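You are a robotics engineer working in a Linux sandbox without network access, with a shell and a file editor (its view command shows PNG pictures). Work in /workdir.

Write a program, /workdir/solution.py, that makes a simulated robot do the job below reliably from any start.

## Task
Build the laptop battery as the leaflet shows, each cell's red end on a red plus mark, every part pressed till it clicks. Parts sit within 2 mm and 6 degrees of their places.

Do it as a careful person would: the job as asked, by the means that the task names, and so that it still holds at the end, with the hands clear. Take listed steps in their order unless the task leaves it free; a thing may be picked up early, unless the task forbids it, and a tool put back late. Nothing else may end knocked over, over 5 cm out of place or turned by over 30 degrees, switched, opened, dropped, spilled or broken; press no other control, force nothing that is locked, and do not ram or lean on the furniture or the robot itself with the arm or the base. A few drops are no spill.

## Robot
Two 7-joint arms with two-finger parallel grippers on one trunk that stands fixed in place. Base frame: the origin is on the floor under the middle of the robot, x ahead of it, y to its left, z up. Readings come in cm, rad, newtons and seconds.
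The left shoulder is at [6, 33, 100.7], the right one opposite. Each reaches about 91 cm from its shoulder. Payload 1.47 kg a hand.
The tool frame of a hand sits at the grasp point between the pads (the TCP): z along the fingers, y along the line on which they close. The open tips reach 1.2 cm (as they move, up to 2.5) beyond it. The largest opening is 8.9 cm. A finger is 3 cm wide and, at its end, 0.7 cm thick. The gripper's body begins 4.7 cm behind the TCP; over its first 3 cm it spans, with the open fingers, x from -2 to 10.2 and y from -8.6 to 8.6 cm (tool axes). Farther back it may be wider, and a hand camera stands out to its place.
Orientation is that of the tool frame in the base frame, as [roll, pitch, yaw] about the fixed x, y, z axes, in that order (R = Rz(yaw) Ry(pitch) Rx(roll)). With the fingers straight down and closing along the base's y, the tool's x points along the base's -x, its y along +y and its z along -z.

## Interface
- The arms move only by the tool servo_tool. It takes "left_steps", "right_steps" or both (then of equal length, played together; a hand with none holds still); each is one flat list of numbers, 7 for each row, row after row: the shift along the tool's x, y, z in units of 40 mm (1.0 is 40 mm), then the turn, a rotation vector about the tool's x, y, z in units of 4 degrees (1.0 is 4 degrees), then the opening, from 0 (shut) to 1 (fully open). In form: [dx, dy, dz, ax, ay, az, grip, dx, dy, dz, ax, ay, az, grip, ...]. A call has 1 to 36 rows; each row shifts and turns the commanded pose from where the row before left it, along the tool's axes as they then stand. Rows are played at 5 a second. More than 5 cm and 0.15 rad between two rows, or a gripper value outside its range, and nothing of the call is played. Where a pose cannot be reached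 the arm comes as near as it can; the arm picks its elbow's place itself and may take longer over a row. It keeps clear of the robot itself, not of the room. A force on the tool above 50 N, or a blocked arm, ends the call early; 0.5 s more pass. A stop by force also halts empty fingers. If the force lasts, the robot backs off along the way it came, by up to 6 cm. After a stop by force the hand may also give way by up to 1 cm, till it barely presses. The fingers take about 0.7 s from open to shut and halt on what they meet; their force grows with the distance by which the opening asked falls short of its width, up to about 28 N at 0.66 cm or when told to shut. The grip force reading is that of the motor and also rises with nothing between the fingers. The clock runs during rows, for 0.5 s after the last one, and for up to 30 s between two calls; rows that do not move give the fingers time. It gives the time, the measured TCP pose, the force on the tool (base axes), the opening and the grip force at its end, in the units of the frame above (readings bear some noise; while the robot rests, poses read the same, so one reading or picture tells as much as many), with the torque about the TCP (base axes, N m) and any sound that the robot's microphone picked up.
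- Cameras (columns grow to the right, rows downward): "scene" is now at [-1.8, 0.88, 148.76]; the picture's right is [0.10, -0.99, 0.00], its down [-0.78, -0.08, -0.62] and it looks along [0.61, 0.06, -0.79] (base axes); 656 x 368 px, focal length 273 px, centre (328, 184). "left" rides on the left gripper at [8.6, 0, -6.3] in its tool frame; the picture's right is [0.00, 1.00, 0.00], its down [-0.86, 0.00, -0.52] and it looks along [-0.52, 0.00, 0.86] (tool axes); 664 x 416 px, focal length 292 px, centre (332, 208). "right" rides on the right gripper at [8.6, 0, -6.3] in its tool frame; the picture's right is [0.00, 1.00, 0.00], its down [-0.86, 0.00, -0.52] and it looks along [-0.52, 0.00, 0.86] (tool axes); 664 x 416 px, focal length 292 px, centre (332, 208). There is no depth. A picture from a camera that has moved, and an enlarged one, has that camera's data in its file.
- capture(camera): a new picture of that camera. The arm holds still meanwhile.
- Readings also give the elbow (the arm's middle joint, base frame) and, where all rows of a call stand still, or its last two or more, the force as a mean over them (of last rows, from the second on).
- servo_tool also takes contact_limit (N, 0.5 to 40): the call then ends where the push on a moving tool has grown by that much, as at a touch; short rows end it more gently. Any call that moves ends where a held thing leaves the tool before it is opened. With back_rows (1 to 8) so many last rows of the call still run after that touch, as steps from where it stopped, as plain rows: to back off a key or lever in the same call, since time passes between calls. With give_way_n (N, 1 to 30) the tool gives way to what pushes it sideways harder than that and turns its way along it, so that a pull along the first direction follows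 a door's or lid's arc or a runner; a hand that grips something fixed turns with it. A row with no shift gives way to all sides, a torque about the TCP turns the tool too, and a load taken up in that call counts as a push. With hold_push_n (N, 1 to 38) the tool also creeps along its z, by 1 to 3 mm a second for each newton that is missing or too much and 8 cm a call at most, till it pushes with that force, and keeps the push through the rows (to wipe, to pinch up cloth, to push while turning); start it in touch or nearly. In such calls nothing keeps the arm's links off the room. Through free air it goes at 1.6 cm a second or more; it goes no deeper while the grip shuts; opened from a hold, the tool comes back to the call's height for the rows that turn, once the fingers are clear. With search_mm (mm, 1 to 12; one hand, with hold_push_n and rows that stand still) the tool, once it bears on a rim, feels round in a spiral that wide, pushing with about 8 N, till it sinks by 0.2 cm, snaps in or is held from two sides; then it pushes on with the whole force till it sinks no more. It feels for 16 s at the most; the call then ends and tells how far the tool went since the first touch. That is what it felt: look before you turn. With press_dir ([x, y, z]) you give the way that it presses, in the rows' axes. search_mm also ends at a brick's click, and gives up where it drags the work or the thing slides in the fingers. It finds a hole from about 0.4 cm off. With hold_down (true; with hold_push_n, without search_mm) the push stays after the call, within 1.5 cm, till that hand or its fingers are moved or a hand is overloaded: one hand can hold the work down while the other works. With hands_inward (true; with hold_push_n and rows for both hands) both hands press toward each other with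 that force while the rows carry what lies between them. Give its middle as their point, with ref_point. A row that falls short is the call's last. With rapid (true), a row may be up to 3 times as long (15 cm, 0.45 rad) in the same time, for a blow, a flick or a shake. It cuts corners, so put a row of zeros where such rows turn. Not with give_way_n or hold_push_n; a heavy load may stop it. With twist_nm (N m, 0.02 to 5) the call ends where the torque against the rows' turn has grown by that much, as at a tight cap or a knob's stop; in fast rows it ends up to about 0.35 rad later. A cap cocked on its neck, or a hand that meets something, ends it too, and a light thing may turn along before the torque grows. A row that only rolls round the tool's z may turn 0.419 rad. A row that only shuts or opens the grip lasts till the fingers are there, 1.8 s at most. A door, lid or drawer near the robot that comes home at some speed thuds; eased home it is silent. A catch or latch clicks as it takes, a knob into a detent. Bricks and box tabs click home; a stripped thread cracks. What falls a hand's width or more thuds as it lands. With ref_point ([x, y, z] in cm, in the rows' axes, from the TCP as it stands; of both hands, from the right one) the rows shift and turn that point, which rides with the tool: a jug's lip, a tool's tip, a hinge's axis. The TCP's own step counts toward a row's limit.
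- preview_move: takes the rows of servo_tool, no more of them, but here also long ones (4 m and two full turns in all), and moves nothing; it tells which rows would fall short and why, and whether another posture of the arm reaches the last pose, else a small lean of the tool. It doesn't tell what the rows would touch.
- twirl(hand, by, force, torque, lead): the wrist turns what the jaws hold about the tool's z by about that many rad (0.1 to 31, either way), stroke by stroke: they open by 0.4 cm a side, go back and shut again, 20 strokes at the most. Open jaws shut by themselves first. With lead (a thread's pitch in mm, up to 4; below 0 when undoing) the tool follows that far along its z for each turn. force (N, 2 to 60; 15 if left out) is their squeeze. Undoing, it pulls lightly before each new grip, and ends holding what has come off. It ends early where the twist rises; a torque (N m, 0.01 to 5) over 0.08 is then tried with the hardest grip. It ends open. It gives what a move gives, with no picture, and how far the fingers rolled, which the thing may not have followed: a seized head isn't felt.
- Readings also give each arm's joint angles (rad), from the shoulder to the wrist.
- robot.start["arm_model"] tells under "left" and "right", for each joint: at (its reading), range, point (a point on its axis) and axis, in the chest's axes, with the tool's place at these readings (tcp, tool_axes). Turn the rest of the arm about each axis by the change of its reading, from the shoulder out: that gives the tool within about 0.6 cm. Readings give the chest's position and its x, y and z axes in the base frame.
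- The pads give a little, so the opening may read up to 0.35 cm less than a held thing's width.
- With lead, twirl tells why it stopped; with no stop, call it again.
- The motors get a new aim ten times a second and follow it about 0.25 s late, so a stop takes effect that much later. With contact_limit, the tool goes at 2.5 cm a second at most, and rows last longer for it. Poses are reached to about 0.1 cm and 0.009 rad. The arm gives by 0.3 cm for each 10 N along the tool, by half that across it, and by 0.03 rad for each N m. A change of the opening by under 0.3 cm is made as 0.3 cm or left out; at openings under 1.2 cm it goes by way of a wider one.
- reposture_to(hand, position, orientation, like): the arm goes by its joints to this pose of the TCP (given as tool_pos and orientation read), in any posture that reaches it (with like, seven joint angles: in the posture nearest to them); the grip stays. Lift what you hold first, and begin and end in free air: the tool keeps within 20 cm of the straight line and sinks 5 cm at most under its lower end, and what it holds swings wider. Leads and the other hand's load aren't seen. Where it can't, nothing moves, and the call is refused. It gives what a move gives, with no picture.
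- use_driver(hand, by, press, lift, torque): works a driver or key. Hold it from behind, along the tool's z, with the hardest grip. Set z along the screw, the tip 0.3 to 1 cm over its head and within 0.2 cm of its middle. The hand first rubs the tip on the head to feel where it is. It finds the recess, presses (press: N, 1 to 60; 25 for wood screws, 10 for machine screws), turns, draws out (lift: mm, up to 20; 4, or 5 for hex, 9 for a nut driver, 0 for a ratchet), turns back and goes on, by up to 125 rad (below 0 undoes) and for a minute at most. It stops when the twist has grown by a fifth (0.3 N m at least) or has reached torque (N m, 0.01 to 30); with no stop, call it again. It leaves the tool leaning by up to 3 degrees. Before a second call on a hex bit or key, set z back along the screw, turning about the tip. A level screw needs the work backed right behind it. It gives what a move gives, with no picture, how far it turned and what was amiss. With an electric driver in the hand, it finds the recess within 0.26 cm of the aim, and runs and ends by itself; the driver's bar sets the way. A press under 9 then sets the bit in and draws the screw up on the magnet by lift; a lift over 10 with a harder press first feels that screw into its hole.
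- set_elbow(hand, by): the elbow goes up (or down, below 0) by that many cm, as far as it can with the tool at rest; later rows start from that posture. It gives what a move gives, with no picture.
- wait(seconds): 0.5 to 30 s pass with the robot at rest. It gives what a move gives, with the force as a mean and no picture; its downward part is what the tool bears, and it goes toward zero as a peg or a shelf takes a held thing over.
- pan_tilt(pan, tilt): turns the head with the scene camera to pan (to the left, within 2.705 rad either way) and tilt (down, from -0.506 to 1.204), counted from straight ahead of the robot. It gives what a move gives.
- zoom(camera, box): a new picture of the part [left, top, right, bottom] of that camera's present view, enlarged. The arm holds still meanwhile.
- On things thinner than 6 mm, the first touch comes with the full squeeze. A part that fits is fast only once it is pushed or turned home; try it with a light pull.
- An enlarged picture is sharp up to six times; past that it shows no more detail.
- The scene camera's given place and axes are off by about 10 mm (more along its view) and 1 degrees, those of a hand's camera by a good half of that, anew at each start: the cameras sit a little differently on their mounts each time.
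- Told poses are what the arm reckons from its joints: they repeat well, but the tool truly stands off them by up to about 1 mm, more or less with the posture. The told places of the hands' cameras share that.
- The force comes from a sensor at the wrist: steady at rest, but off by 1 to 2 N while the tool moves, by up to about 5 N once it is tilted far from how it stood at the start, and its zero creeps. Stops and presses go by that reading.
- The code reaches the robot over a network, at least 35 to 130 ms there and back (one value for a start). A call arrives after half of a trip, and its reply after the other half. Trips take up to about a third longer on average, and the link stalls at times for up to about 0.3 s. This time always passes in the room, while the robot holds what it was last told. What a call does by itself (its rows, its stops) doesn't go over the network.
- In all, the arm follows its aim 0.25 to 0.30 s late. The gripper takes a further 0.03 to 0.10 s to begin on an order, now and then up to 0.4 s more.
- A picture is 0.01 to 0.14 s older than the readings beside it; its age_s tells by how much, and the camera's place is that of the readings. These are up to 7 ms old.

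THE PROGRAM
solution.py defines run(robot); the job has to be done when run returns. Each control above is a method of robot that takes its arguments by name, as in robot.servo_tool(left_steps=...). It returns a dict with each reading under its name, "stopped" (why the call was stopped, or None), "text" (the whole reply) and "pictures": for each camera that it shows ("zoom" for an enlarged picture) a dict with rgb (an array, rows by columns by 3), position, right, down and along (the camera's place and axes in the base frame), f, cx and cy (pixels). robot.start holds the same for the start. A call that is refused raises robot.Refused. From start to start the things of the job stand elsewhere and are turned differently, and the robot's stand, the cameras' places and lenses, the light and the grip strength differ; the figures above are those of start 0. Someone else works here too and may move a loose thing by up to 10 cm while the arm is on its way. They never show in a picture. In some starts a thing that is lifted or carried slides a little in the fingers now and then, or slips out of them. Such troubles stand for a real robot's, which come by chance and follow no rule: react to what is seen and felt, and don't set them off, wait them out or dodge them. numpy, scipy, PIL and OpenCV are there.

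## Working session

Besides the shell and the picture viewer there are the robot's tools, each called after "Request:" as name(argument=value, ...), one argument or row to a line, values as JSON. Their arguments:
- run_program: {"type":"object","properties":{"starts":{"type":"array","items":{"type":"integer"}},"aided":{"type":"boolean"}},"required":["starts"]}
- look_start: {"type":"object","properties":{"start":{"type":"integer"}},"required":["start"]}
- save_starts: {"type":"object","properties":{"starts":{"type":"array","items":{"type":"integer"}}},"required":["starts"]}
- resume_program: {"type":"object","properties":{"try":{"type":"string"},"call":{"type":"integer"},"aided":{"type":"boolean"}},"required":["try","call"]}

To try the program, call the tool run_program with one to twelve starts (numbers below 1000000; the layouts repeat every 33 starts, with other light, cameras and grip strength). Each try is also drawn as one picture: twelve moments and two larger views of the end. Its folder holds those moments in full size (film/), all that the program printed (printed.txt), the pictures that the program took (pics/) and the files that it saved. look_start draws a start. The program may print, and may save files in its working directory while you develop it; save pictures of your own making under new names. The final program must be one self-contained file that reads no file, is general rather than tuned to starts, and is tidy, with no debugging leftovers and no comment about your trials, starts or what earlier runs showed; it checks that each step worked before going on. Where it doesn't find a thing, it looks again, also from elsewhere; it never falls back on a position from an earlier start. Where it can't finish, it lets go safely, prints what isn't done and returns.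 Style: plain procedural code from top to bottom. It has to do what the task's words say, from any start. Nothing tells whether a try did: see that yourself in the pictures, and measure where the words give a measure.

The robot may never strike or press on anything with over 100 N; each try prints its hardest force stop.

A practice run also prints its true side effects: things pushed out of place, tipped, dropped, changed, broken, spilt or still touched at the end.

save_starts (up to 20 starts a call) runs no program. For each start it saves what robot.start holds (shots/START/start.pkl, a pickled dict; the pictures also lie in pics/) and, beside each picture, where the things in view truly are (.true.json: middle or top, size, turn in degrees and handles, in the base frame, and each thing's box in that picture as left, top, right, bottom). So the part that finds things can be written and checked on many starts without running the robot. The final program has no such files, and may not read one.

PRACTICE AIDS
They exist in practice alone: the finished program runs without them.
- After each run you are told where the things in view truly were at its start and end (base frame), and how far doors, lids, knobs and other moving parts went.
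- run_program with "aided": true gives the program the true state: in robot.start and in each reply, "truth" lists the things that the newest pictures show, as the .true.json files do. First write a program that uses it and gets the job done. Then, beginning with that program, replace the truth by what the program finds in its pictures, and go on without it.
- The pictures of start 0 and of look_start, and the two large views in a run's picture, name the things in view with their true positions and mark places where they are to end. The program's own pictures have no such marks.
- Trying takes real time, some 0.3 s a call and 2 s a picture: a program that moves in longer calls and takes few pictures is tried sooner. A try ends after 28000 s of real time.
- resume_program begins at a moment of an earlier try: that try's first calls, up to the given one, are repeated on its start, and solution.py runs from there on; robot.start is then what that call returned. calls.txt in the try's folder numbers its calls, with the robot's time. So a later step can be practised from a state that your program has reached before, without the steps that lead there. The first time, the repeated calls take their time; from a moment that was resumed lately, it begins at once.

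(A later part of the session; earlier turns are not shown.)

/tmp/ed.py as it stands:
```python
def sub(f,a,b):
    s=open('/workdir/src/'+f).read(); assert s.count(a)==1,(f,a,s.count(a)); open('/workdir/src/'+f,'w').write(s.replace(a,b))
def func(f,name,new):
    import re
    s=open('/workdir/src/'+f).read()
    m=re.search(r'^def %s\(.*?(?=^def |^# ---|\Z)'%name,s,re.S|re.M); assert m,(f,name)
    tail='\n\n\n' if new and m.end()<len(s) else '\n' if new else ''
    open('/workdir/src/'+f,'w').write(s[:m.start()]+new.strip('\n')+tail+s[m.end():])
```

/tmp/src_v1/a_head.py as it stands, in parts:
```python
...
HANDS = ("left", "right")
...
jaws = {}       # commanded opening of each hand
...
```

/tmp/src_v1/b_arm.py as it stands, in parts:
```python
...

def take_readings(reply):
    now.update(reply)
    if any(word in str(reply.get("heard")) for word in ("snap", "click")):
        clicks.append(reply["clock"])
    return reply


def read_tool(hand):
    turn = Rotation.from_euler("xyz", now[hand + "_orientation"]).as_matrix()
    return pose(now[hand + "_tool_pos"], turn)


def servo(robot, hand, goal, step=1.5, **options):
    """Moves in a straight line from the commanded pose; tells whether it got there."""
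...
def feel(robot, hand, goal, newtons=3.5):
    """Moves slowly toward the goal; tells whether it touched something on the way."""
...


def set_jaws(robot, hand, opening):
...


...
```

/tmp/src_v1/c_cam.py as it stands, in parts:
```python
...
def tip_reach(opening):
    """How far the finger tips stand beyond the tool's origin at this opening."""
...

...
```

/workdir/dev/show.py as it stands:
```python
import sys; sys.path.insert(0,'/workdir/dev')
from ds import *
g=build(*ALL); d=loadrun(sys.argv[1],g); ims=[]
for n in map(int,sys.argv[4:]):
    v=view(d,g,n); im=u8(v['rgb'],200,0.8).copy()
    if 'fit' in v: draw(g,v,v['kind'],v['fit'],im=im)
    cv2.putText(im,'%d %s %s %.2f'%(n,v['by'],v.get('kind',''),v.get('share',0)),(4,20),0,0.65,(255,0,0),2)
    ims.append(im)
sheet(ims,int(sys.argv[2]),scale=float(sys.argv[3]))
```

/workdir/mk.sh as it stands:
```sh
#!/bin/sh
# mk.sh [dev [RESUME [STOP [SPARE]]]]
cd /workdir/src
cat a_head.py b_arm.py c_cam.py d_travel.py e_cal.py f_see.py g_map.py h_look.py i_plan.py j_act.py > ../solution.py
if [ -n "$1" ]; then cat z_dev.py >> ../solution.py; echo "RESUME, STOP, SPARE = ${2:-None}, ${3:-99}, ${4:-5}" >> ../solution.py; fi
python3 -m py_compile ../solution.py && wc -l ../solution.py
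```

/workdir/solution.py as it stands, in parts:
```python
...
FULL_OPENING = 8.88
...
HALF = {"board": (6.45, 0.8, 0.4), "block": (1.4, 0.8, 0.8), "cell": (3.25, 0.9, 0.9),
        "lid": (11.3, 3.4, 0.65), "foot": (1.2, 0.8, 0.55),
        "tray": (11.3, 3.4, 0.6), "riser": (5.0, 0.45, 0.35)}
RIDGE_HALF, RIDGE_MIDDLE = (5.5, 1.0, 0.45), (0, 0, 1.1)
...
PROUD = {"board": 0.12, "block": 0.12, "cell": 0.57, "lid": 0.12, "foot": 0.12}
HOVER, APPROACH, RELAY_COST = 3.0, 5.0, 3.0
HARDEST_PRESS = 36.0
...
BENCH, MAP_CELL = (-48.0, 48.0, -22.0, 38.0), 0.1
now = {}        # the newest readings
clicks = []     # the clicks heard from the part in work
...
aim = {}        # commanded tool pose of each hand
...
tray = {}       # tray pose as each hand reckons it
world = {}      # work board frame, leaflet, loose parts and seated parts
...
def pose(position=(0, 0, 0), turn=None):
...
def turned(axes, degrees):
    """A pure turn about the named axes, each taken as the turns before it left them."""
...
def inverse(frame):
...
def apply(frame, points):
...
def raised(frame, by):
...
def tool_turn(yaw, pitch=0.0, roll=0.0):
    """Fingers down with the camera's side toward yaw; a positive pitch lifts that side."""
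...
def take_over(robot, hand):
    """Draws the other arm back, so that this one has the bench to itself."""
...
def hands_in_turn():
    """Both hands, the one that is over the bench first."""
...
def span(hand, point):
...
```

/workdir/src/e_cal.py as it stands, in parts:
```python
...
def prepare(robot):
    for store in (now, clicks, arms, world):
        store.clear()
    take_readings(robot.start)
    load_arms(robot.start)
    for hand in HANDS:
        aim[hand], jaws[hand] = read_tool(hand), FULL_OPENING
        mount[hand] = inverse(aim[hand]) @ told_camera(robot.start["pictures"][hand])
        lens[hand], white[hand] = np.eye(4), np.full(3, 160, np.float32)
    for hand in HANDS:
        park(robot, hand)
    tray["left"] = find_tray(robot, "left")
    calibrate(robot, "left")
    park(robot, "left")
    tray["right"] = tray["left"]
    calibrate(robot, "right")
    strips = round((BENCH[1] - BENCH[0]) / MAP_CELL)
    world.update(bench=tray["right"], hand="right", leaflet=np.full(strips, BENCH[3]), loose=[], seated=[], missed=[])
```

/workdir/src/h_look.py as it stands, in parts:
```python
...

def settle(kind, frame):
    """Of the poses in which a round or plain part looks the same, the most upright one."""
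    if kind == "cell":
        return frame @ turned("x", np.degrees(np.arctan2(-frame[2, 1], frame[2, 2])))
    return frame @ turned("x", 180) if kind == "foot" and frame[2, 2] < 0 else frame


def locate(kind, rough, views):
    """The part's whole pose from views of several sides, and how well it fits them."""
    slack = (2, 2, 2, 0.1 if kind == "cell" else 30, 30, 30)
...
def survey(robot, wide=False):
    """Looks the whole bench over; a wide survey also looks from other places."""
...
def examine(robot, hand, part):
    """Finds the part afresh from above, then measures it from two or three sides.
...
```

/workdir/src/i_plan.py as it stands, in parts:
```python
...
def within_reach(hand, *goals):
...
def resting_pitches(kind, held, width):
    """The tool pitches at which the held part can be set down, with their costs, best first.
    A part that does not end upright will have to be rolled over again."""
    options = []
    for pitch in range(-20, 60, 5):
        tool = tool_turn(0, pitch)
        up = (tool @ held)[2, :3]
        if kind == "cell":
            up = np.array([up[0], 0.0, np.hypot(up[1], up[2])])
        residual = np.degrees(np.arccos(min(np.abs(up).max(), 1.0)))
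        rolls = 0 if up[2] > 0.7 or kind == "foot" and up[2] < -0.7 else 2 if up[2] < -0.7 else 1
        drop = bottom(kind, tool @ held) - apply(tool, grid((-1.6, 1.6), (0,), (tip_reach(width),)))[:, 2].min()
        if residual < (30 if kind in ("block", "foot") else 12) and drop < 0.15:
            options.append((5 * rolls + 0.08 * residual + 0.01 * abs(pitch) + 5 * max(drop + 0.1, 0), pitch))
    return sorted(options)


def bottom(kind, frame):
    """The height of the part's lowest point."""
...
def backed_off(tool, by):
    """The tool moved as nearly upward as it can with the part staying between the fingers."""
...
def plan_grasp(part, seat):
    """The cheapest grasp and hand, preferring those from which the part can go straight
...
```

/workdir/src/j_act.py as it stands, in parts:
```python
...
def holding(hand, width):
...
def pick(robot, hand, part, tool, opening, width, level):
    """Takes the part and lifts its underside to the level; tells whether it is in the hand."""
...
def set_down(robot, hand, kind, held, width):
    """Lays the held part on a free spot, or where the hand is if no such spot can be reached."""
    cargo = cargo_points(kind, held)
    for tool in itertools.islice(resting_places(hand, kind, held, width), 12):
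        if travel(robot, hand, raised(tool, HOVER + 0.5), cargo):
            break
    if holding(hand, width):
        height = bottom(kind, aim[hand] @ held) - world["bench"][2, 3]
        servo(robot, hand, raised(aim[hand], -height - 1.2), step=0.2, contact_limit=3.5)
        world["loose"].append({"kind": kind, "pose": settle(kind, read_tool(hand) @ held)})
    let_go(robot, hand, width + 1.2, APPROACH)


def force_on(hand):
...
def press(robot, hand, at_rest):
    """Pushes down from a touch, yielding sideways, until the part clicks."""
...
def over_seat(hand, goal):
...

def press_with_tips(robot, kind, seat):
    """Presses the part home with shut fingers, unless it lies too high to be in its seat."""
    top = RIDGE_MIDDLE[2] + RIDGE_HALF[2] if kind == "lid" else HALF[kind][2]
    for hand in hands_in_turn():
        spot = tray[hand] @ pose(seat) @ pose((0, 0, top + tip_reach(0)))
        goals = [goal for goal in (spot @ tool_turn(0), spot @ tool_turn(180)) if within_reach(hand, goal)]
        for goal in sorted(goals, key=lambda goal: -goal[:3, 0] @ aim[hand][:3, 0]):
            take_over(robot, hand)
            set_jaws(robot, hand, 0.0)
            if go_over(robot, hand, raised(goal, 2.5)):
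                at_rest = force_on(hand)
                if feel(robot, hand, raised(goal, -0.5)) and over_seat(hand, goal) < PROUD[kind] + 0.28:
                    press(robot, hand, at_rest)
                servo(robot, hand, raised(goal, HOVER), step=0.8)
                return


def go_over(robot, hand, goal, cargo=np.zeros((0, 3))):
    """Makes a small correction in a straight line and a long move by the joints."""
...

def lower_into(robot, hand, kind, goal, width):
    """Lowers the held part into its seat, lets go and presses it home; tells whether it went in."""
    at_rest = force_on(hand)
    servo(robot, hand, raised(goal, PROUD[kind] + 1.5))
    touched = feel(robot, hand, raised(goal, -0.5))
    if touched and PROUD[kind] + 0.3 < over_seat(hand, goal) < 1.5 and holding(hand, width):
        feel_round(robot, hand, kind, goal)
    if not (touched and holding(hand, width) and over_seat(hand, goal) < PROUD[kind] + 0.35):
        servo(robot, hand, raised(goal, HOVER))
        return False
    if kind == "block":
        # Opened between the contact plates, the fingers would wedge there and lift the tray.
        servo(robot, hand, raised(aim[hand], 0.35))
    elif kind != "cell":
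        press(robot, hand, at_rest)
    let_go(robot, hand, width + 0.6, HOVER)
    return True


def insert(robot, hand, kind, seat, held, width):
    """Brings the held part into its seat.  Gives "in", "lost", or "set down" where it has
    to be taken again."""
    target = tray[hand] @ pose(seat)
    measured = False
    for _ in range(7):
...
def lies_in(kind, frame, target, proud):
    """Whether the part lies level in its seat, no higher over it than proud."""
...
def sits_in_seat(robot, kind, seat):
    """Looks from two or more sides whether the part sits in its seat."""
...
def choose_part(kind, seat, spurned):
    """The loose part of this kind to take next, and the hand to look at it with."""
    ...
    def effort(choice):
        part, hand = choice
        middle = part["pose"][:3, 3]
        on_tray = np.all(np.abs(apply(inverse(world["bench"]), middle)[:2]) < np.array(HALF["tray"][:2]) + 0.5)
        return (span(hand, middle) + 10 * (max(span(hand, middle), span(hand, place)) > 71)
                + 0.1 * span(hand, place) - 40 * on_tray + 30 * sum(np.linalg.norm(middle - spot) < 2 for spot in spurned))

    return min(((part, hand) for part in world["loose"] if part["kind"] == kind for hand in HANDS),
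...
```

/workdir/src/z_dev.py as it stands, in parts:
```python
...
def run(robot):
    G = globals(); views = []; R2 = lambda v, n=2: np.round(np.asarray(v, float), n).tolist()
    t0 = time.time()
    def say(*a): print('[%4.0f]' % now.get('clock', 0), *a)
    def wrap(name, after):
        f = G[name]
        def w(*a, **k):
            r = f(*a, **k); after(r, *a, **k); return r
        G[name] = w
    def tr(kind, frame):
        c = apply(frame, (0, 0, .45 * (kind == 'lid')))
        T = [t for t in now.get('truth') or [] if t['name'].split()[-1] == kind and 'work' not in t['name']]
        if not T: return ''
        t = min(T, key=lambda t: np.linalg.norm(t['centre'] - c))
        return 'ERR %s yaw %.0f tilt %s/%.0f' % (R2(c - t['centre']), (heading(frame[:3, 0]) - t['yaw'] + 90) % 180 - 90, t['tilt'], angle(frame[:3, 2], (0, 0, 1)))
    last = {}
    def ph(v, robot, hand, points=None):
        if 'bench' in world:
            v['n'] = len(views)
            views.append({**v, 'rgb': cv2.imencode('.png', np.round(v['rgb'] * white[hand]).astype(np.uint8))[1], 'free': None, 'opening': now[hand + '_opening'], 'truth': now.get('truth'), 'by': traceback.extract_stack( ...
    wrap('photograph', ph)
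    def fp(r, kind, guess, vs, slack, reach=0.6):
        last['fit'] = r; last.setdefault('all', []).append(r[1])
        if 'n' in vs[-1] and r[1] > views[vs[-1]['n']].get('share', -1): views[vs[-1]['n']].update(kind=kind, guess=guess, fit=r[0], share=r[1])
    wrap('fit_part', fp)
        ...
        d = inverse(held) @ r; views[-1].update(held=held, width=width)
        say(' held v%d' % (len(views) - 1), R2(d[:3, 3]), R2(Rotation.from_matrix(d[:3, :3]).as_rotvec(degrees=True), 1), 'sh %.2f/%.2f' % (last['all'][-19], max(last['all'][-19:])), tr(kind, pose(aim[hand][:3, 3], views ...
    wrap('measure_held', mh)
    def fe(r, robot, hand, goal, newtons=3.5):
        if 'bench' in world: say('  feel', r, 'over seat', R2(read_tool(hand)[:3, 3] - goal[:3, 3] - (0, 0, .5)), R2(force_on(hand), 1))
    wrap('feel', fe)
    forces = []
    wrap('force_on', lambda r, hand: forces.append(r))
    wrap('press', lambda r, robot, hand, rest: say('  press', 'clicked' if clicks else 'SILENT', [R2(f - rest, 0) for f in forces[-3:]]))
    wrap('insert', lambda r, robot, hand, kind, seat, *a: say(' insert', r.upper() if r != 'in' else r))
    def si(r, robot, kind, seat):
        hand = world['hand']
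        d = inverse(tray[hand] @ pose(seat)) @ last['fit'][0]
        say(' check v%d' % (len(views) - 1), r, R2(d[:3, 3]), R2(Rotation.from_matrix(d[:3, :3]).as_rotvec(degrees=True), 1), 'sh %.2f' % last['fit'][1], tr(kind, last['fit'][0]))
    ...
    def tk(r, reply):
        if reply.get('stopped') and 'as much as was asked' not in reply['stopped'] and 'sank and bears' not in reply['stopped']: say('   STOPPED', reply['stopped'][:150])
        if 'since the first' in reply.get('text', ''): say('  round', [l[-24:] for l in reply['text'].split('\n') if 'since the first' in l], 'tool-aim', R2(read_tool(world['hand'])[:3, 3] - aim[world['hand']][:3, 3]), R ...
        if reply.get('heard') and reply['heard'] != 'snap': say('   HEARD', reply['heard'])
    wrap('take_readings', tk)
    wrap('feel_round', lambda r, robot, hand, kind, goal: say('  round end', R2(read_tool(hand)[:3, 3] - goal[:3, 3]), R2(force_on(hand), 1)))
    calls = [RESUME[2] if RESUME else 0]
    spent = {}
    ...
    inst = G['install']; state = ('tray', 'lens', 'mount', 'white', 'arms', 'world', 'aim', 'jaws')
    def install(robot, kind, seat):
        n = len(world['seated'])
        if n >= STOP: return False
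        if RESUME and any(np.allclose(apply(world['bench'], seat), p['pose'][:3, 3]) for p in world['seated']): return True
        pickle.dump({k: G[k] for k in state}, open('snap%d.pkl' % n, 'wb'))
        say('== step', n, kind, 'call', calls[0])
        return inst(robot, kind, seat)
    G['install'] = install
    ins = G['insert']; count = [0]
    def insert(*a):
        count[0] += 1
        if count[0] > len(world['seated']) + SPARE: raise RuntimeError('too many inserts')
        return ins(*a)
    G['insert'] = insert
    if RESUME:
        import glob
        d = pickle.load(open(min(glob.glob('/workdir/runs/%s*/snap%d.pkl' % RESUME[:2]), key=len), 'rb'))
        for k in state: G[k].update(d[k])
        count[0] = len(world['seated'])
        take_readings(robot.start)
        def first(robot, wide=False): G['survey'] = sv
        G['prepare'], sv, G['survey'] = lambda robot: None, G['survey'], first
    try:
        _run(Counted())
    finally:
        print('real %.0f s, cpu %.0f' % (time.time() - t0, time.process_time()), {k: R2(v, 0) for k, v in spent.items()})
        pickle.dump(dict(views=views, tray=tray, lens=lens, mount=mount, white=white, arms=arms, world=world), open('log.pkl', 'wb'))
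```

View /workdir/pics/m.png

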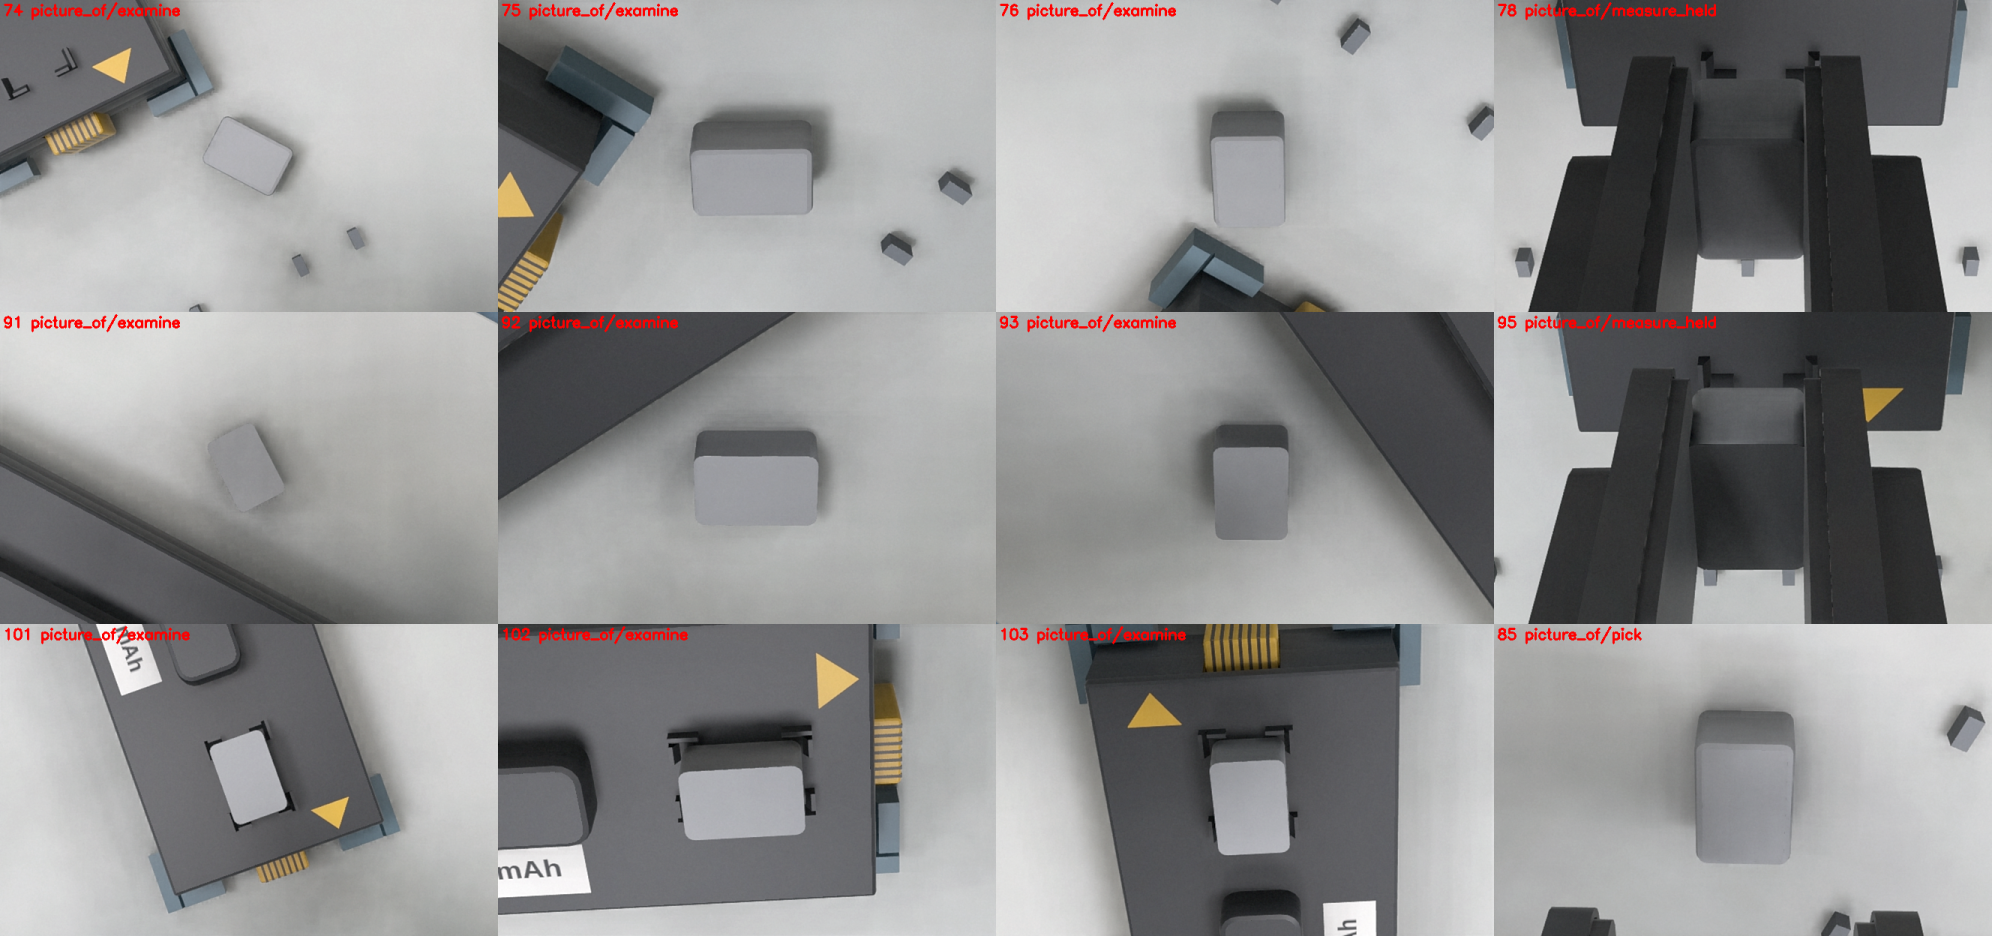

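```bash
cd /tmp; cat > e3.py <<'EOF'
from ed import *
func('c_cam.py','take_readings','''def take_readings(reply):
    now.update(reply)
    heard = str(reply.get("heard"))
    if "snap" in heard or "click" in heard:
        clicks.append(reply["clock"])
    if "pop" in heard:
        clicks.clear()
    return reply
''') if 'def take_readings' in open('/workdir/src/c_cam.py').read() else func('b_arm.py','take_readings','''def take_readings(reply):
    now.update(reply)
    heard = str(reply.get("heard"))
    if "snap" in heard or "click" in heard:
        clicks.append(reply["clock"])
    if "pop" in heard:
        clicks.clear()
    return reply
''')
func('h_look.py','settle','''def settle(kind, frame):
    """Of the poses in which a cell or a foot looks the same, the most upright one.
    A foot that the robot has laid down itself is known to lie as it was laid."""
    if kind == "cell":
        return frame @ turned("x", np.degrees(np.arctan2(-frame[2, 1], frame[2, 2])))
    laid = [other[:3, 2] for other in world["laid"] if np.linalg.norm(other[:3, 3] - frame[:3, 3]) < 1.5]
    top = np.array([0, 0, 0.4]) + (laid[-1] if laid else 0)
    return frame @ turned("x", 180) if kind == "foot" and frame[:3, 2] @ top < 0 else frame
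''')
sub('i_plan.py','rolls = 0 if up[2] > 0.7 or kind == "foot" and up[2] < -0.7 else 2 if up[2] < -0.7 else 1','rolls = 0 if up[2] > 0.7 else 2 if up[2] < -0.7 else 1')
sub('e_cal.py','''    world.update(bench=tray["right"], hand="right", leaflet=np.full(strips, BENCH[3]), loose=[], seated=[], missed=[])''',
'''    world.update(bench=tray["right"], hand="right", leaflet=np.full(strips, BENCH[3]),
                 loose=[], seated=[], missed=[], laid=[])''')
sub('j_act.py','''        world["loose"].append({"kind": kind, "pose": settle(kind, read_tool(hand) @ held)})
''','''        world["laid"].append(read_tool(hand) @ held)
        world["loose"].append({"kind": kind, "pose": world["laid"][-1]})
''')
func('j_act.py','feel_round','')
func('j_act.py','press','''def press(robot, hand, at_rest, newtons, lowest):
    """Pushes down from a touch, yielding sideways, until a click, that force or that height."""
    for _ in range(30):
        push = force_on(hand) - at_rest
        if clicks or push[2] > newtons or read_tool(hand)[2, 3] < lowest:
            return
        servo(robot, hand, pose((*np.clip(0.012 * push[:2], -0.06, 0.06), -0.12)) @ aim[hand])
''')
func('j_act.py','press_with_tips','''def press_home(robot, kind, seat):
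    """Presses on the part with shut fingers, unless it lies too high to be in its seat.
    Tells whether it was pressed."""
    top = RIDGE_MIDDLE[2] + RIDGE_HALF[2] if kind == "lid" else HALF[kind][2]
    for lean, hand in itertools.product((0, 12, -12), hands_in_turn()):
        tips = tray[hand] @ pose(seat) @ pose((0, 0, top + 0.7 * abs(np.sin(np.radians(lean)))))
        goals = [tips @ tool_turn(yaw, roll=lean) @ pose((0, 0, -tip_reach(0))) for yaw in (0, 180)]
        for goal in sorted(goals, key=lambda goal: -goal[:3, 0] @ aim[hand][:3, 0]):
            if not within_reach(hand, goal):
                continue
            take_over(robot, hand)
            set_jaws(robot, hand, 0.0)
            if go_over(robot, hand, raised(goal, 2.5)):
                at_rest = force_on(hand)
                low = feel(robot, hand, raised(goal, -0.5)) and over_seat(hand, goal) < PROUD[kind] + 0.28
                if low:
                    press(robot, hand, at_rest, HARDEST_PRESS, goal[2, 3] - 0.5)
                servo(robot, hand, raised(goal, HOVER), step=0.8)
                return low
    return False
''')
func('j_act.py','lower_into','''def lower_into(robot, hand, kind, goal, width):
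    """Lowers the held part into its seat and lets go; tells whether it went in.
    Where it comes to rest on a rim, it is eased down, or else tried a little to each side."""
    at_rest = force_on(hand)
    sideways = [(0, 1, 0)] if kind in ("board", "block") else [(0, 1, 0), (1, 0, 0)]
    for offset in [(0, 0, 0), *(by * np.array(axis) for by in (0.12, -0.12, 0.24, -0.24) for axis in sideways)]:
        spot = pose(tray[hand][:3, :3] @ offset) @ goal
        servo(robot, hand, raised(spot, PROUD[kind] + 1.5))
        touched = feel(robot, hand, raised(spot, -0.5))
        if not touched or not holding(hand, width) or over_seat(hand, goal) > 1.6:
            break
        if over_seat(hand, goal) > PROUD[kind] + 0.25:
            press(robot, hand, at_rest, 9, goal[2, 3] + PROUD[kind] + 0.1)
        if over_seat(hand, goal) < PROUD[kind] + 0.3:
            ease_off(robot, hand)
            if kind == "block":
                # Opened between the contact plates, the fingers would wedge there and lift the tray.
                servo(robot, hand, raised(aim[hand], 0.35))
            let_go(robot, hand, width + 0.6, HOVER)
            return True
        servo(robot, hand, raised(spot, over_seat(hand, goal) + 0.4))
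    servo(robot, hand, raised(goal, HOVER))
    return False
''')
func('j_act.py','let_go','''def ease_off(robot, hand):
    sunk = read_tool(hand)[2, 3] - aim[hand][2, 3]
    if sunk > 0.12:
        servo(robot, hand, raised(aim[hand], sunk))


def let_go(robot, hand, opening, rise):
    set_jaws(robot, hand, min(opening, FULL_OPENING))
    servo(robot, hand, backed_off(aim[hand], rise), step=0.8)
''')
sub('j_act.py','''        on_tray = np.all(np.abs(apply(inverse(world["bench"]), middle)[:2]) < np.array(HALF["tray"][:2]) + 0.5)
        return (span(hand, middle) + 10 * (max(span(hand, middle), span(hand, place)) > 71)
                + 0.1 * span(hand, place) - 40 * on_tray + 30 * sum(np.linalg.norm(middle - spot) < 2 for spot in spurned))
''','''        local = apply(inverse(world["bench"]), middle)
        on_tray = np.all(np.abs(local[:2]) < np.array(HALF["tray"][:2]) + 0.5)
        off_board = local[2] < 0.3
        far = max(span(hand, middle), span(hand, place)) > 71
        tries = sum(np.linalg.norm(middle - spot) < 2 for spot in spurned)
        return span(hand, middle) + 0.1 * span(hand, place) + 10 * far + 30 * (off_board + tries) - 50 * on_tray
''')
func('j_act.py','install','''def install(robot, kind, seat):
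    """Puts one part of this kind into the seat; tells whether it clicked home there."""
    spurned, surveys, pressed = [], 0, False
    clicks.clear()
    for _ in range(18):
        part, hand = choose_part(kind, seat, spurned)
        found = part and examine(robot, hand, part)
        if not found:
            spurned += [part["pose"][:3, 3]] if part else []
            survey(robot, wide=surveys % 2 == 1)
            surveys += 1
            continue
        placed = lies_in(kind, found["pose"], tray[hand] @ pose(seat), PROUD[kind])
        if placed and (clicks or not pressed):
            world["loose"] = [other for other in world["loose"] if other is not found]
            outcome = "in"
        else:
            if placed and kind == "foot":
                # A foot that lies in its seat and does not click lies on its back.
                found["pose"] = found["pose"] @ turned("x", 180)
            plan = plan_grasp(found, seat)
            if plan is None:
                spurned.append(found["pose"][:3, 3])
                continue
            hand, tool, opening, width, held = plan
            if not pick(robot, hand, found, tool, opening, width, bottom(kind, world["bench"] @ pose(seat)) + HOVER):
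                continue
            outcome, pressed = insert(robot, hand, kind, seat, held, width), False
        if outcome == "in":
            world["seated"].append({"kind": kind, "pose": world["bench"] @ pose(seat)})
            pressed = bool(clicks) or press_home(robot, kind, seat)
            if clicks and sits_in_seat(robot, kind, seat):
                return True
            world["loose"].append(world["seated"].pop())
        elif outcome == "lost":
            survey(robot)
    return False
''')
s=open('/workdir/src/z_dev.py').read()
s=''.join(l for l in s.splitlines(True) if "feel_round" not in l and 'since the first' not in l)
s=s.replace("wrap('press', lambda r, robot, hand, rest: say('  press', 'clicked' if clicks else 'SILENT',","wrap('press', lambda r, robot, hand, rest, n, low: say('  press' if n > 20 else '  EASE to %.2f' % (read_tool(hand)[2, 3] - low), 'clicked' if clicks else 'SILENT' if n > 20 else '',")
s=s.replace("        for k in state: G[k].update(d[k])\n","        for k in state: G[k].update(d[k])\n        world.setdefault('laid', [])\n")
open('/workdir/src/z_dev.py','w').write(s)
EOF
python3 e3.py; cd /workdir; ./mk.sh dev "('017_start1',10,550)" 99 10; grep -n "def take_readings" -A9 solution.py; sed -n '/^def set_down/,/^def go_over/p' solution.py
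```

```text
1491 ../solution.py
182:def take_readings(reply):
183-    now.update(reply)
184-    heard = str(reply.get("heard"))
185-    if "snap" in heard or "click" in heard:
186-        clicks.append(reply["clock"])
187-    if "pop" in heard:
188-        clicks.clear()
189-    return reply
190-
191-
def set_down(robot, hand, kind, held, width):
    """Lays the held part on a free spot, or where the hand is if no such spot can be reached."""
    cargo = cargo_points(kind, held)
    for tool in itertools.islice(resting_places(hand, kind, held, width), 12):
        if travel(robot, hand, raised(tool, HOVER + 0.5), cargo):
            break
    if holding(hand, width):
        height = bottom(kind, aim[hand] @ held) - world["bench"][2, 3]
        servo(robot, hand, raised(aim[hand], -height - 1.2), step=0.2, contact_limit=3.5)
        world["laid"].append(read_tool(hand) @ held)
        world["loose"].append({"kind": kind, "pose": world["laid"][-1]})
    let_go(robot, hand, width + 1.2, APPROACH)


def force_on(hand):
    return np.array(now[hand + "_contact_force"])


def press(robot, hand, at_rest, newtons, lowest):
    """Pushes down from a touch, yielding sideways, until a click, that force or that height."""
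    for _ in range(30):
        push = force_on(hand) - at_rest
        if clicks or push[2] > newtons or read_tool(hand)[2, 3] < lowest:
            return
        servo(robot, hand, pose((*np.clip(0.012 * push[:2], -0.06, 0.06), -0.12)) @ aim[hand])


def over_seat(hand, goal):
    return read_tool(hand)[2, 3] - goal[2, 3]


def press_home(robot, kind, seat):
    """Presses on the part with shut fingers, unless it lies too high to be in its seat.
    Tells whether it was pressed."""
    top = RIDGE_MIDDLE[2] + RIDGE_HALF[2] if kind == "lid" else HALF[kind][2]
    for lean, hand in itertools.product((0, 12, -12), hands_in_turn()):
        tips = tray[hand] @ pose(seat) @ pose((0, 0, top + 0.7 * abs(np.sin(np.radians(lean)))))
        goals = [tips @ tool_turn(yaw, roll=lean) @ pose((0, 0, -tip_reach(0))) for yaw in (0, 180)]
        for goal in sorted(goals, key=lambda goal: -goal[:3, 0] @ aim[hand][:3, 0]):
            if not within_reach(hand, goal):
                continue
            take_over(robot, hand)
            set_jaws(robot, hand, 0.0)
            if go_over(robot, hand, raised(goal, 2.5)):
                at_rest = force_on(hand)
                low = feel(robot, hand, raised(goal, -0.5)) and over_seat(hand, goal) < PROUD[kind] + 0.28
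                if low:
                    press(robot, hand, at_rest, HARDEST_PRESS, goal[2, 3] - 0.5)
                servo(robot, hand, raised(goal, HOVER), step=0.8)
                return low
    return False


def go_over(robot, hand, goal, cargo=np.zeros((0, 3))):
```

```bash
cd /tmp; python3 - <<'EOF'
from ed import *
sub('j_act.py','HARDEST_PRESS, goal[2, 3] - 0.5)','HARDEST_PRESS, goal[2, 3] - 1.0)')
sub('z_dev.py',"        take_readings(robot.start)\n","        take_readings(robot.start)\n        for h in HANDS:\n            if np.linalg.norm(aim[h] - read_tool(h)) > 0.5: aim[h], jaws[h] = read_tool(h), now[h + '_opening']\n")
EOF
cd /workdir; awk '$2>815 && $2<845' runs/017_start1/calls.txt
```

```text
571 817.3 s servo_tool
572 818.8 s reposture_to
573 823.2 s reposture_to
574 824.7 s servo_tool
575 827.5 s reposture_to
576 828.3 s servo_tool
577 828.4 s capture
578 830.4 s reposture_to
579 831.3 s servo_tool
580 831.4 s capture
581 833.4 s reposture_to
582 834.2 s servo_tool
583 836.0 s reposture_to
584 836.9 s servo_tool
585 837.0 s capture
586 839.1 s reposture_to
587 840.0 s servo_tool
588 840.1 s capture
589 841.2 s servo_tool
590 843.6 s reposture_to
591 844.5 s servo_tool
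592 844.6 s capture
```

```bash
cd /tmp; python3 - <<'EOF'
from ed import *
sub('z_dev.py',"    t0 = time.time()\n","    t0 = time.time()\n    if robot.start['clock'] < 1: G['RESUME'] = None\n")
EOF
cd /workdir; ./mk.sh dev "('017_start1',10,573)" 99 10
```

```text
1494 ../solution.py
```

Request:
resume_program(
  try="017_start1",
  call=573,
  aided=true,
)

```text
start 1: the program crashed; ended at 830 s after 5 calls; force stops 0; side effects: none; picture: runs/018_start1/film.png
truly, at the start (base frame, cm): control board middle [52.0, 4.0, 75.9], turned -90.0 degrees; yellow contact block middle [55.8, -27.7, 75.6], turned -109.0 degrees; battery cell middle [58.4, 33.0, 75.7], turned -9.0 degrees; battery cell middle [45.8, 2.5, 75.7], turned 104.0 degrees; battery cell middle [48.0, 16.3, 75.7], turned 162.0 degrees; battery cell middle [45.7, -14.3, 75.7], turned -32.0 degrees; battery cell middle [50.0, 28.7, 75.7], turned 68.0 degrees; battery cell middle [70.0, -16.7, 75.7], turned -78.0 degrees; battery lid middle [71.7, 2.0, 75.9], turned -90.0 degrees; grey battery foot middle [70.4, 22.5, 75.3], turned 113.0 degrees; grey battery foot middle [65.6, -12.3, 75.3], turned -54.0 degrees; battery work board middle [59.5, 2.0, 74.7], turned -90.0 degrees; battery shell middle [61.5, 2.0, 75.6], turned -90.0 degrees
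truly, at the end (base frame, cm): battery lid middle [61.5, 2.0, 77.1], turned -90.0 degrees; grey battery foot middle [68.0, 0.2, 75.3], turned 55.0 degrees; grey battery foot middle [61.5, 10.6, 77.8], turned -90.0 degrees; battery shell middle [61.5, 2.0, 75.6], turned -90.0 degrees; battery work board middle [59.5, 2.0, 74.7], turned -90.0 degrees; battery leaflet middle [91.1, -5.3, 87.3], turned -87.0 degrees; purple cloth middle [82.5, 56.1, 75.4], its own corners [[70.7, 61.2, 75.2], [73.0, 50.2, 74.1], [87.6, 46.2, 74.1], [91.4, 67.1, 74.1]], 34% lying open
[ 823] == step 10 foot call 573
real 7 s, cpu 2 {'reposture_to': [2.0, 3.0], 'servo_tool': [2.0, 3.0], 'capture': [1.0, 1.0]}
Traceback (most recent call last):
  File "solution.py", line 1490, in run
    _run(Counted())
    ~~~~^^^^^^^^^^^
  File "solution.py", line 1387, in run
    while steps and install(robot, *steps[0]):
                    ~~~~~~~^^^^^^^^^^^^^^^^^^
  File "solution.py", line 1470, in install
    return inst(robot, kind, seat)
  File "solution.py", line 1337, in install
    found = part and examine(robot, hand, part)
                     ~~~~~~~^^^^^^^^^^^^^^^^^^^
  File "solution.py", line 1405, in w
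    r = f(*a, **k); after(r, *a, **k); return r
                    ~~~~~^^^^^^^^^^^^
  File "solution.py", line 1425, in <lambda>
    wrap('examine', lambda r, robot, hand, part: say('examine', hand, part['kind'], R2(part['pose'][:3, 3], 1), 'v%d' % len(views), 'FAILED' if r is None else tr(r['kind'], r['pose']), 'sh %.2f' % last['fit'][1]))
                                                                                                                                                                                                     ~~~~^^^^^^^
KeyError: 'fit'
```

```bash
cd /tmp; python3 - <<'EOF'
from ed import *
sub('z_dev.py',"    last = {}\n","    last = {'fit': (np.eye(4), 0)}\n")
EOF
cd /workdir; ./mk.sh dev "('017_start1',10,573)" 99 10
```

```text
1494 ../solution.py
```

Request:
resume_program(
  try="017_start1",
  call=573,
  aided=true,
)

```text
start 1: the program ran to its end; ended at 1400 s after 354 calls; force stops 0; side effects: none; picture: runs/019_start1/film.png
truly, at the start (base frame, cm): control board middle [52.0, 4.0, 75.9], turned -90.0 degrees; yellow contact block middle [55.8, -27.7, 75.6], turned -109.0 degrees; battery cell middle [58.4, 33.0, 75.7], turned -9.0 degrees; battery cell middle [45.8, 2.5, 75.7], turned 104.0 degrees; battery cell middle [48.0, 16.3, 75.7], turned 162.0 degrees; battery cell middle [45.7, -14.3, 75.7], turned -32.0 degrees; battery cell middle [50.0, 28.7, 75.7], turned 68.0 degrees; battery cell middle [70.0, -16.7, 75.7], turned -78.0 degrees; battery lid middle [71.7, 2.0, 75.9], turned -90.0 degrees; grey battery foot middle [70.4, 22.5, 75.3], turned 113.0 degrees; grey battery foot middle [65.6, -12.3, 75.3], turned -54.0 degrees; battery work board middle [59.5, 2.0, 74.7],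 turned -90.0 degrees; battery shell middle [61.5, 2.0, 75.6], turned -90.0 degrees
truly, at the end (base frame, cm): battery lid middle [61.6, 2.1, 77.1], turned -90.0 degrees; grey battery foot middle [53.3, -4.4, 75.3], turned -88.0 degrees; grey battery foot middle [61.6, 10.7, 77.8], turned -90.0 degrees
 sh 0.94/0.96 ERR [-0.08, -0.03, 0.02] yaw -0 tilt 180/1 off [-0.06, -0.06, 0.0]
[1006]   feel True over seat [0.02, 0.06, 0.04] [0.2, -0.8, 0.4]
[1009]  insert in
[1016]   feel True over seat [0.06, 0.02, -0.02] [0.3, -0.6, 0.3]
[1037]   press SILENT [[-4.0, -2.0, 36.0], [-3.0, -1.0, 36.0], [-4.0, -2.0, 37.0]]
[1052] examine right foot [61.5, -6.7, 77.8] v26 ERR [0.02, -0.07, 0.07] yaw 0 tilt 180/0 sh 0.82
[1052]  plan right w1.6 gap0.6 lean7 roll-0 tip[-0.48, -0.0, 0.12]
[1072]  pick ok sh 0.84 shift [-0.02, -0.01, 0.0] open 1.6 None
[1085]  insert SET DOWN
[1101] examine right foot [53.5, -5.5, 76.2] v31 ERR [-0.05, -0.06, 0.1] yaw -0 tilt 180/180 sh 0.86
[1101]  plan right w1.6 gap0.6 lean7 roll-0 tip[-0.48, -0.0, 0.12]
[1121]  pick ok sh 0.91 shift [-0.01, -0.0, 0.0] open 1.52 None
[1132]  insert SET DOWN
[1146] examine right foot [53.5, -5.5, 76.2] v36 ERR [0.0, -0.07, 0.11] yaw -0 tilt 180/180 sh 0.82
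[1146]  plan right w1.6 gap0.6 lean7 roll-0 tip[-0.48, -0.0, 0.12]
[1167]  pick ok sh 0.88 shift [-0.0, 0.01, 0.0] open 1.56 None
[1178]  insert SET DOWN
[1191] examine right foot [53.5, -5.6, 76.2] v41 ERR [0.01, -0.07, 0.13] yaw 0 tilt 180/180 sh 0.84
[1191]  plan right w1.6 gap0.6 lean7 roll-0 tip[-0.48, -0.0, 0.12]
[1214]  pick ok sh 0.87 shift [-0.0, 0.06, 0.0] open 1.56 None
[1225]  insert SET DOWN
[1238] examine right foot [53.5, -5.6, 76.2] v46 ERR [0.0, -0.03, 0.13] yaw -0 tilt 180/175 sh 0.82
[1238]  plan right w1.6 gap0.6 lean8 roll-5 tip[-0.48, -0.0, 0.12]
[1258]  pick ok sh 0.80 shift [-0.04, 0.05, 0.01] open 1.56 None
[1269]  insert SET DOWN
[1281] examine right foot [53.5, -5.6, 76.2] v51 ERR [-0.07, -0.09, 0.09] yaw -0 tilt 180/180 sh 0.82
[1281]  plan right w1.6 gap0.6 lean7 roll-0 tip[-0.48, -0.0, 0.12]
[1301]  pick ok sh 0.84 shift [-0.02, -0.04, 0.0] open 1.56 None
[1312]  insert SET DOWN
[1328] examine right foot [53.5, -5.6, 76.3] v56 ERR [-0.02, -0.03, 0.09] yaw -0 tilt 180/180 sh 0.85
[1328]  plan right w1.6 gap0.6 lean7 roll-0 tip[-0.48, -0.0, 0.12]
[1347]  pick ok sh 0.91 shift [-0.01, 0.0, 0.0] open 1.56 None
[1358]  insert SET DOWN
[1371] examine right foot [53.5, -5.6, 76.3] v61 ERR [-0.04, -0.08, 0.1] yaw -0 tilt 180/180 sh 0.82
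[1371]  plan right w1.6 gap0.6 lean7 roll-0 tip[-0.48, -0.0, 0.12]
[1391]  pick ok sh 0.87 shift [0.01, 0.05, 0.0] open 1.56 None
Stopped: too many inserts
Not done: foot
real 848 s, cpu 73 {'reposture_to': [67.0, 226.0], 'servo_tool': [225.0, 494.0], 'capture': [16.0, 16.0], 'zoom': [46.0, 40.0]}
```

```bash
cd /workdir; head -32 runs/019_start1/printed.txt | cut -c1-170; python3 dev/show.py 019_start1 3 0.75 28 29 30 31 33 34
```

```text
[ 823] == step 10 foot call 573
[ 830] examine left foot [70.3, 22.5, 75.3] v1 FAILED sh 0.00
[ 847] SURVEY False fo 
[ 864] examine right foot [68.1, 0.1, 75.3] v9 ERR [-0.02, -0.1, 0.08] yaw 0 tilt 180/0 sh 0.86
[ 864]  plan right w1.6 gap0.6 lean0 roll0 tip[0.5, -0.0, -0.12]
[ 882]  pick ok sh 0.83 shift [-0.01, -0.01, 0.0] open 1.52 None
[ 884]  held v10 [-0.01, 0.04, -0.01] [0.0, 0.5, 0.0] sh 0.98/0.99 ERR [-0.07, -0.08, 0.01] yaw -0 tilt 180/1 off [-0.05, -0.01, -0.02]
[ 890]   feel True over seat [0.01, 0.05, 0.03] [-0.3, -0.9, 0.1]
[ 893]  insert in
[ 900]   feel True over seat [0.04, 0.02, -0.02] [0.3, -0.6, 0.8]
[ 920]   press SILENT [[-4.0, -2.0, 34.0], [-4.0, -2.0, 35.0], [-4.0, -2.0, 36.0]]
[ 936] examine right foot [61.5, -6.7, 77.8] v15 ERR [0.0, -0.11, 0.07] yaw -0 tilt 180/0 sh 0.81
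[ 936]  plan right w1.6 gap0.6 lean7 roll-0 tip[-0.48, -0.0, 0.12]
[ 954]  pick ok sh 0.85 shift [-0.02, 0.03, 0.0] open 1.6 None
[ 967]  insert SET DOWN
[ 982] examine right foot [53.4, -5.6, 76.5] v20 ERR [0.01, -0.11, 0.12] yaw 0 tilt 180/0 sh 0.85
[ 982]  plan right w1.6 gap0.6 lean0 roll0 tip[-0.0, 0.0, -0.12]
[ 997]  pick ok sh 0.87 shift [0.0, 0.02, 0.0] open 1.52 None
[1000]  held v21 [-0.06, 0.06, 0.0] [-0.0, 0.4, -0.0] sh 0.94/0.96 ERR [-0.08, -0.03, 0.02] yaw -0 tilt 180/1 off [-0.06, -0.06, 0.0]
[1006]   feel True over seat [0.02, 0.06, 0.04] [0.2, -0.8, 0.4]
[1009]  insert in
[1016]   feel True over seat [0.06, 0.02, -0.02] [0.3, -0.6, 0.3]
[1037]   press SILENT [[-4.0, -2.0, 36.0], [-3.0, -1.0, 36.0], [-4.0, -2.0, 37.0]]
[1052] examine right foot [61.5, -6.7, 77.8] v26 ERR [0.02, -0.07, 0.07] yaw 0 tilt 180/0 sh 0.82
[1052]  plan right w1.6 gap0.6 lean7 roll-0 tip[-0.48, -0.0, 0.12]
[1072]  pick ok sh 0.84 shift [-0.02, -0.01, 0.0] open 1.6 None
[1085]  insert SET DOWN
[1101] examine right foot [53.5, -5.5, 76.2] v31 ERR [-0.05, -0.06, 0.1] yaw -0 tilt 180/180 sh 0.86
[1101]  plan right w1.6 gap0.6 lean7 roll-0 tip[-0.48, -0.0, 0.12]
[1121]  pick ok sh 0.91 shift [-0.01, -0.0, 0.0] open 1.52 None
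[1132]  insert SET DOWN
[1146] examine right foot [53.5, -5.5, 76.2] v36 ERR [0.0, -0.07, 0.11] yaw -0 tilt 180/180 sh 0.82
```

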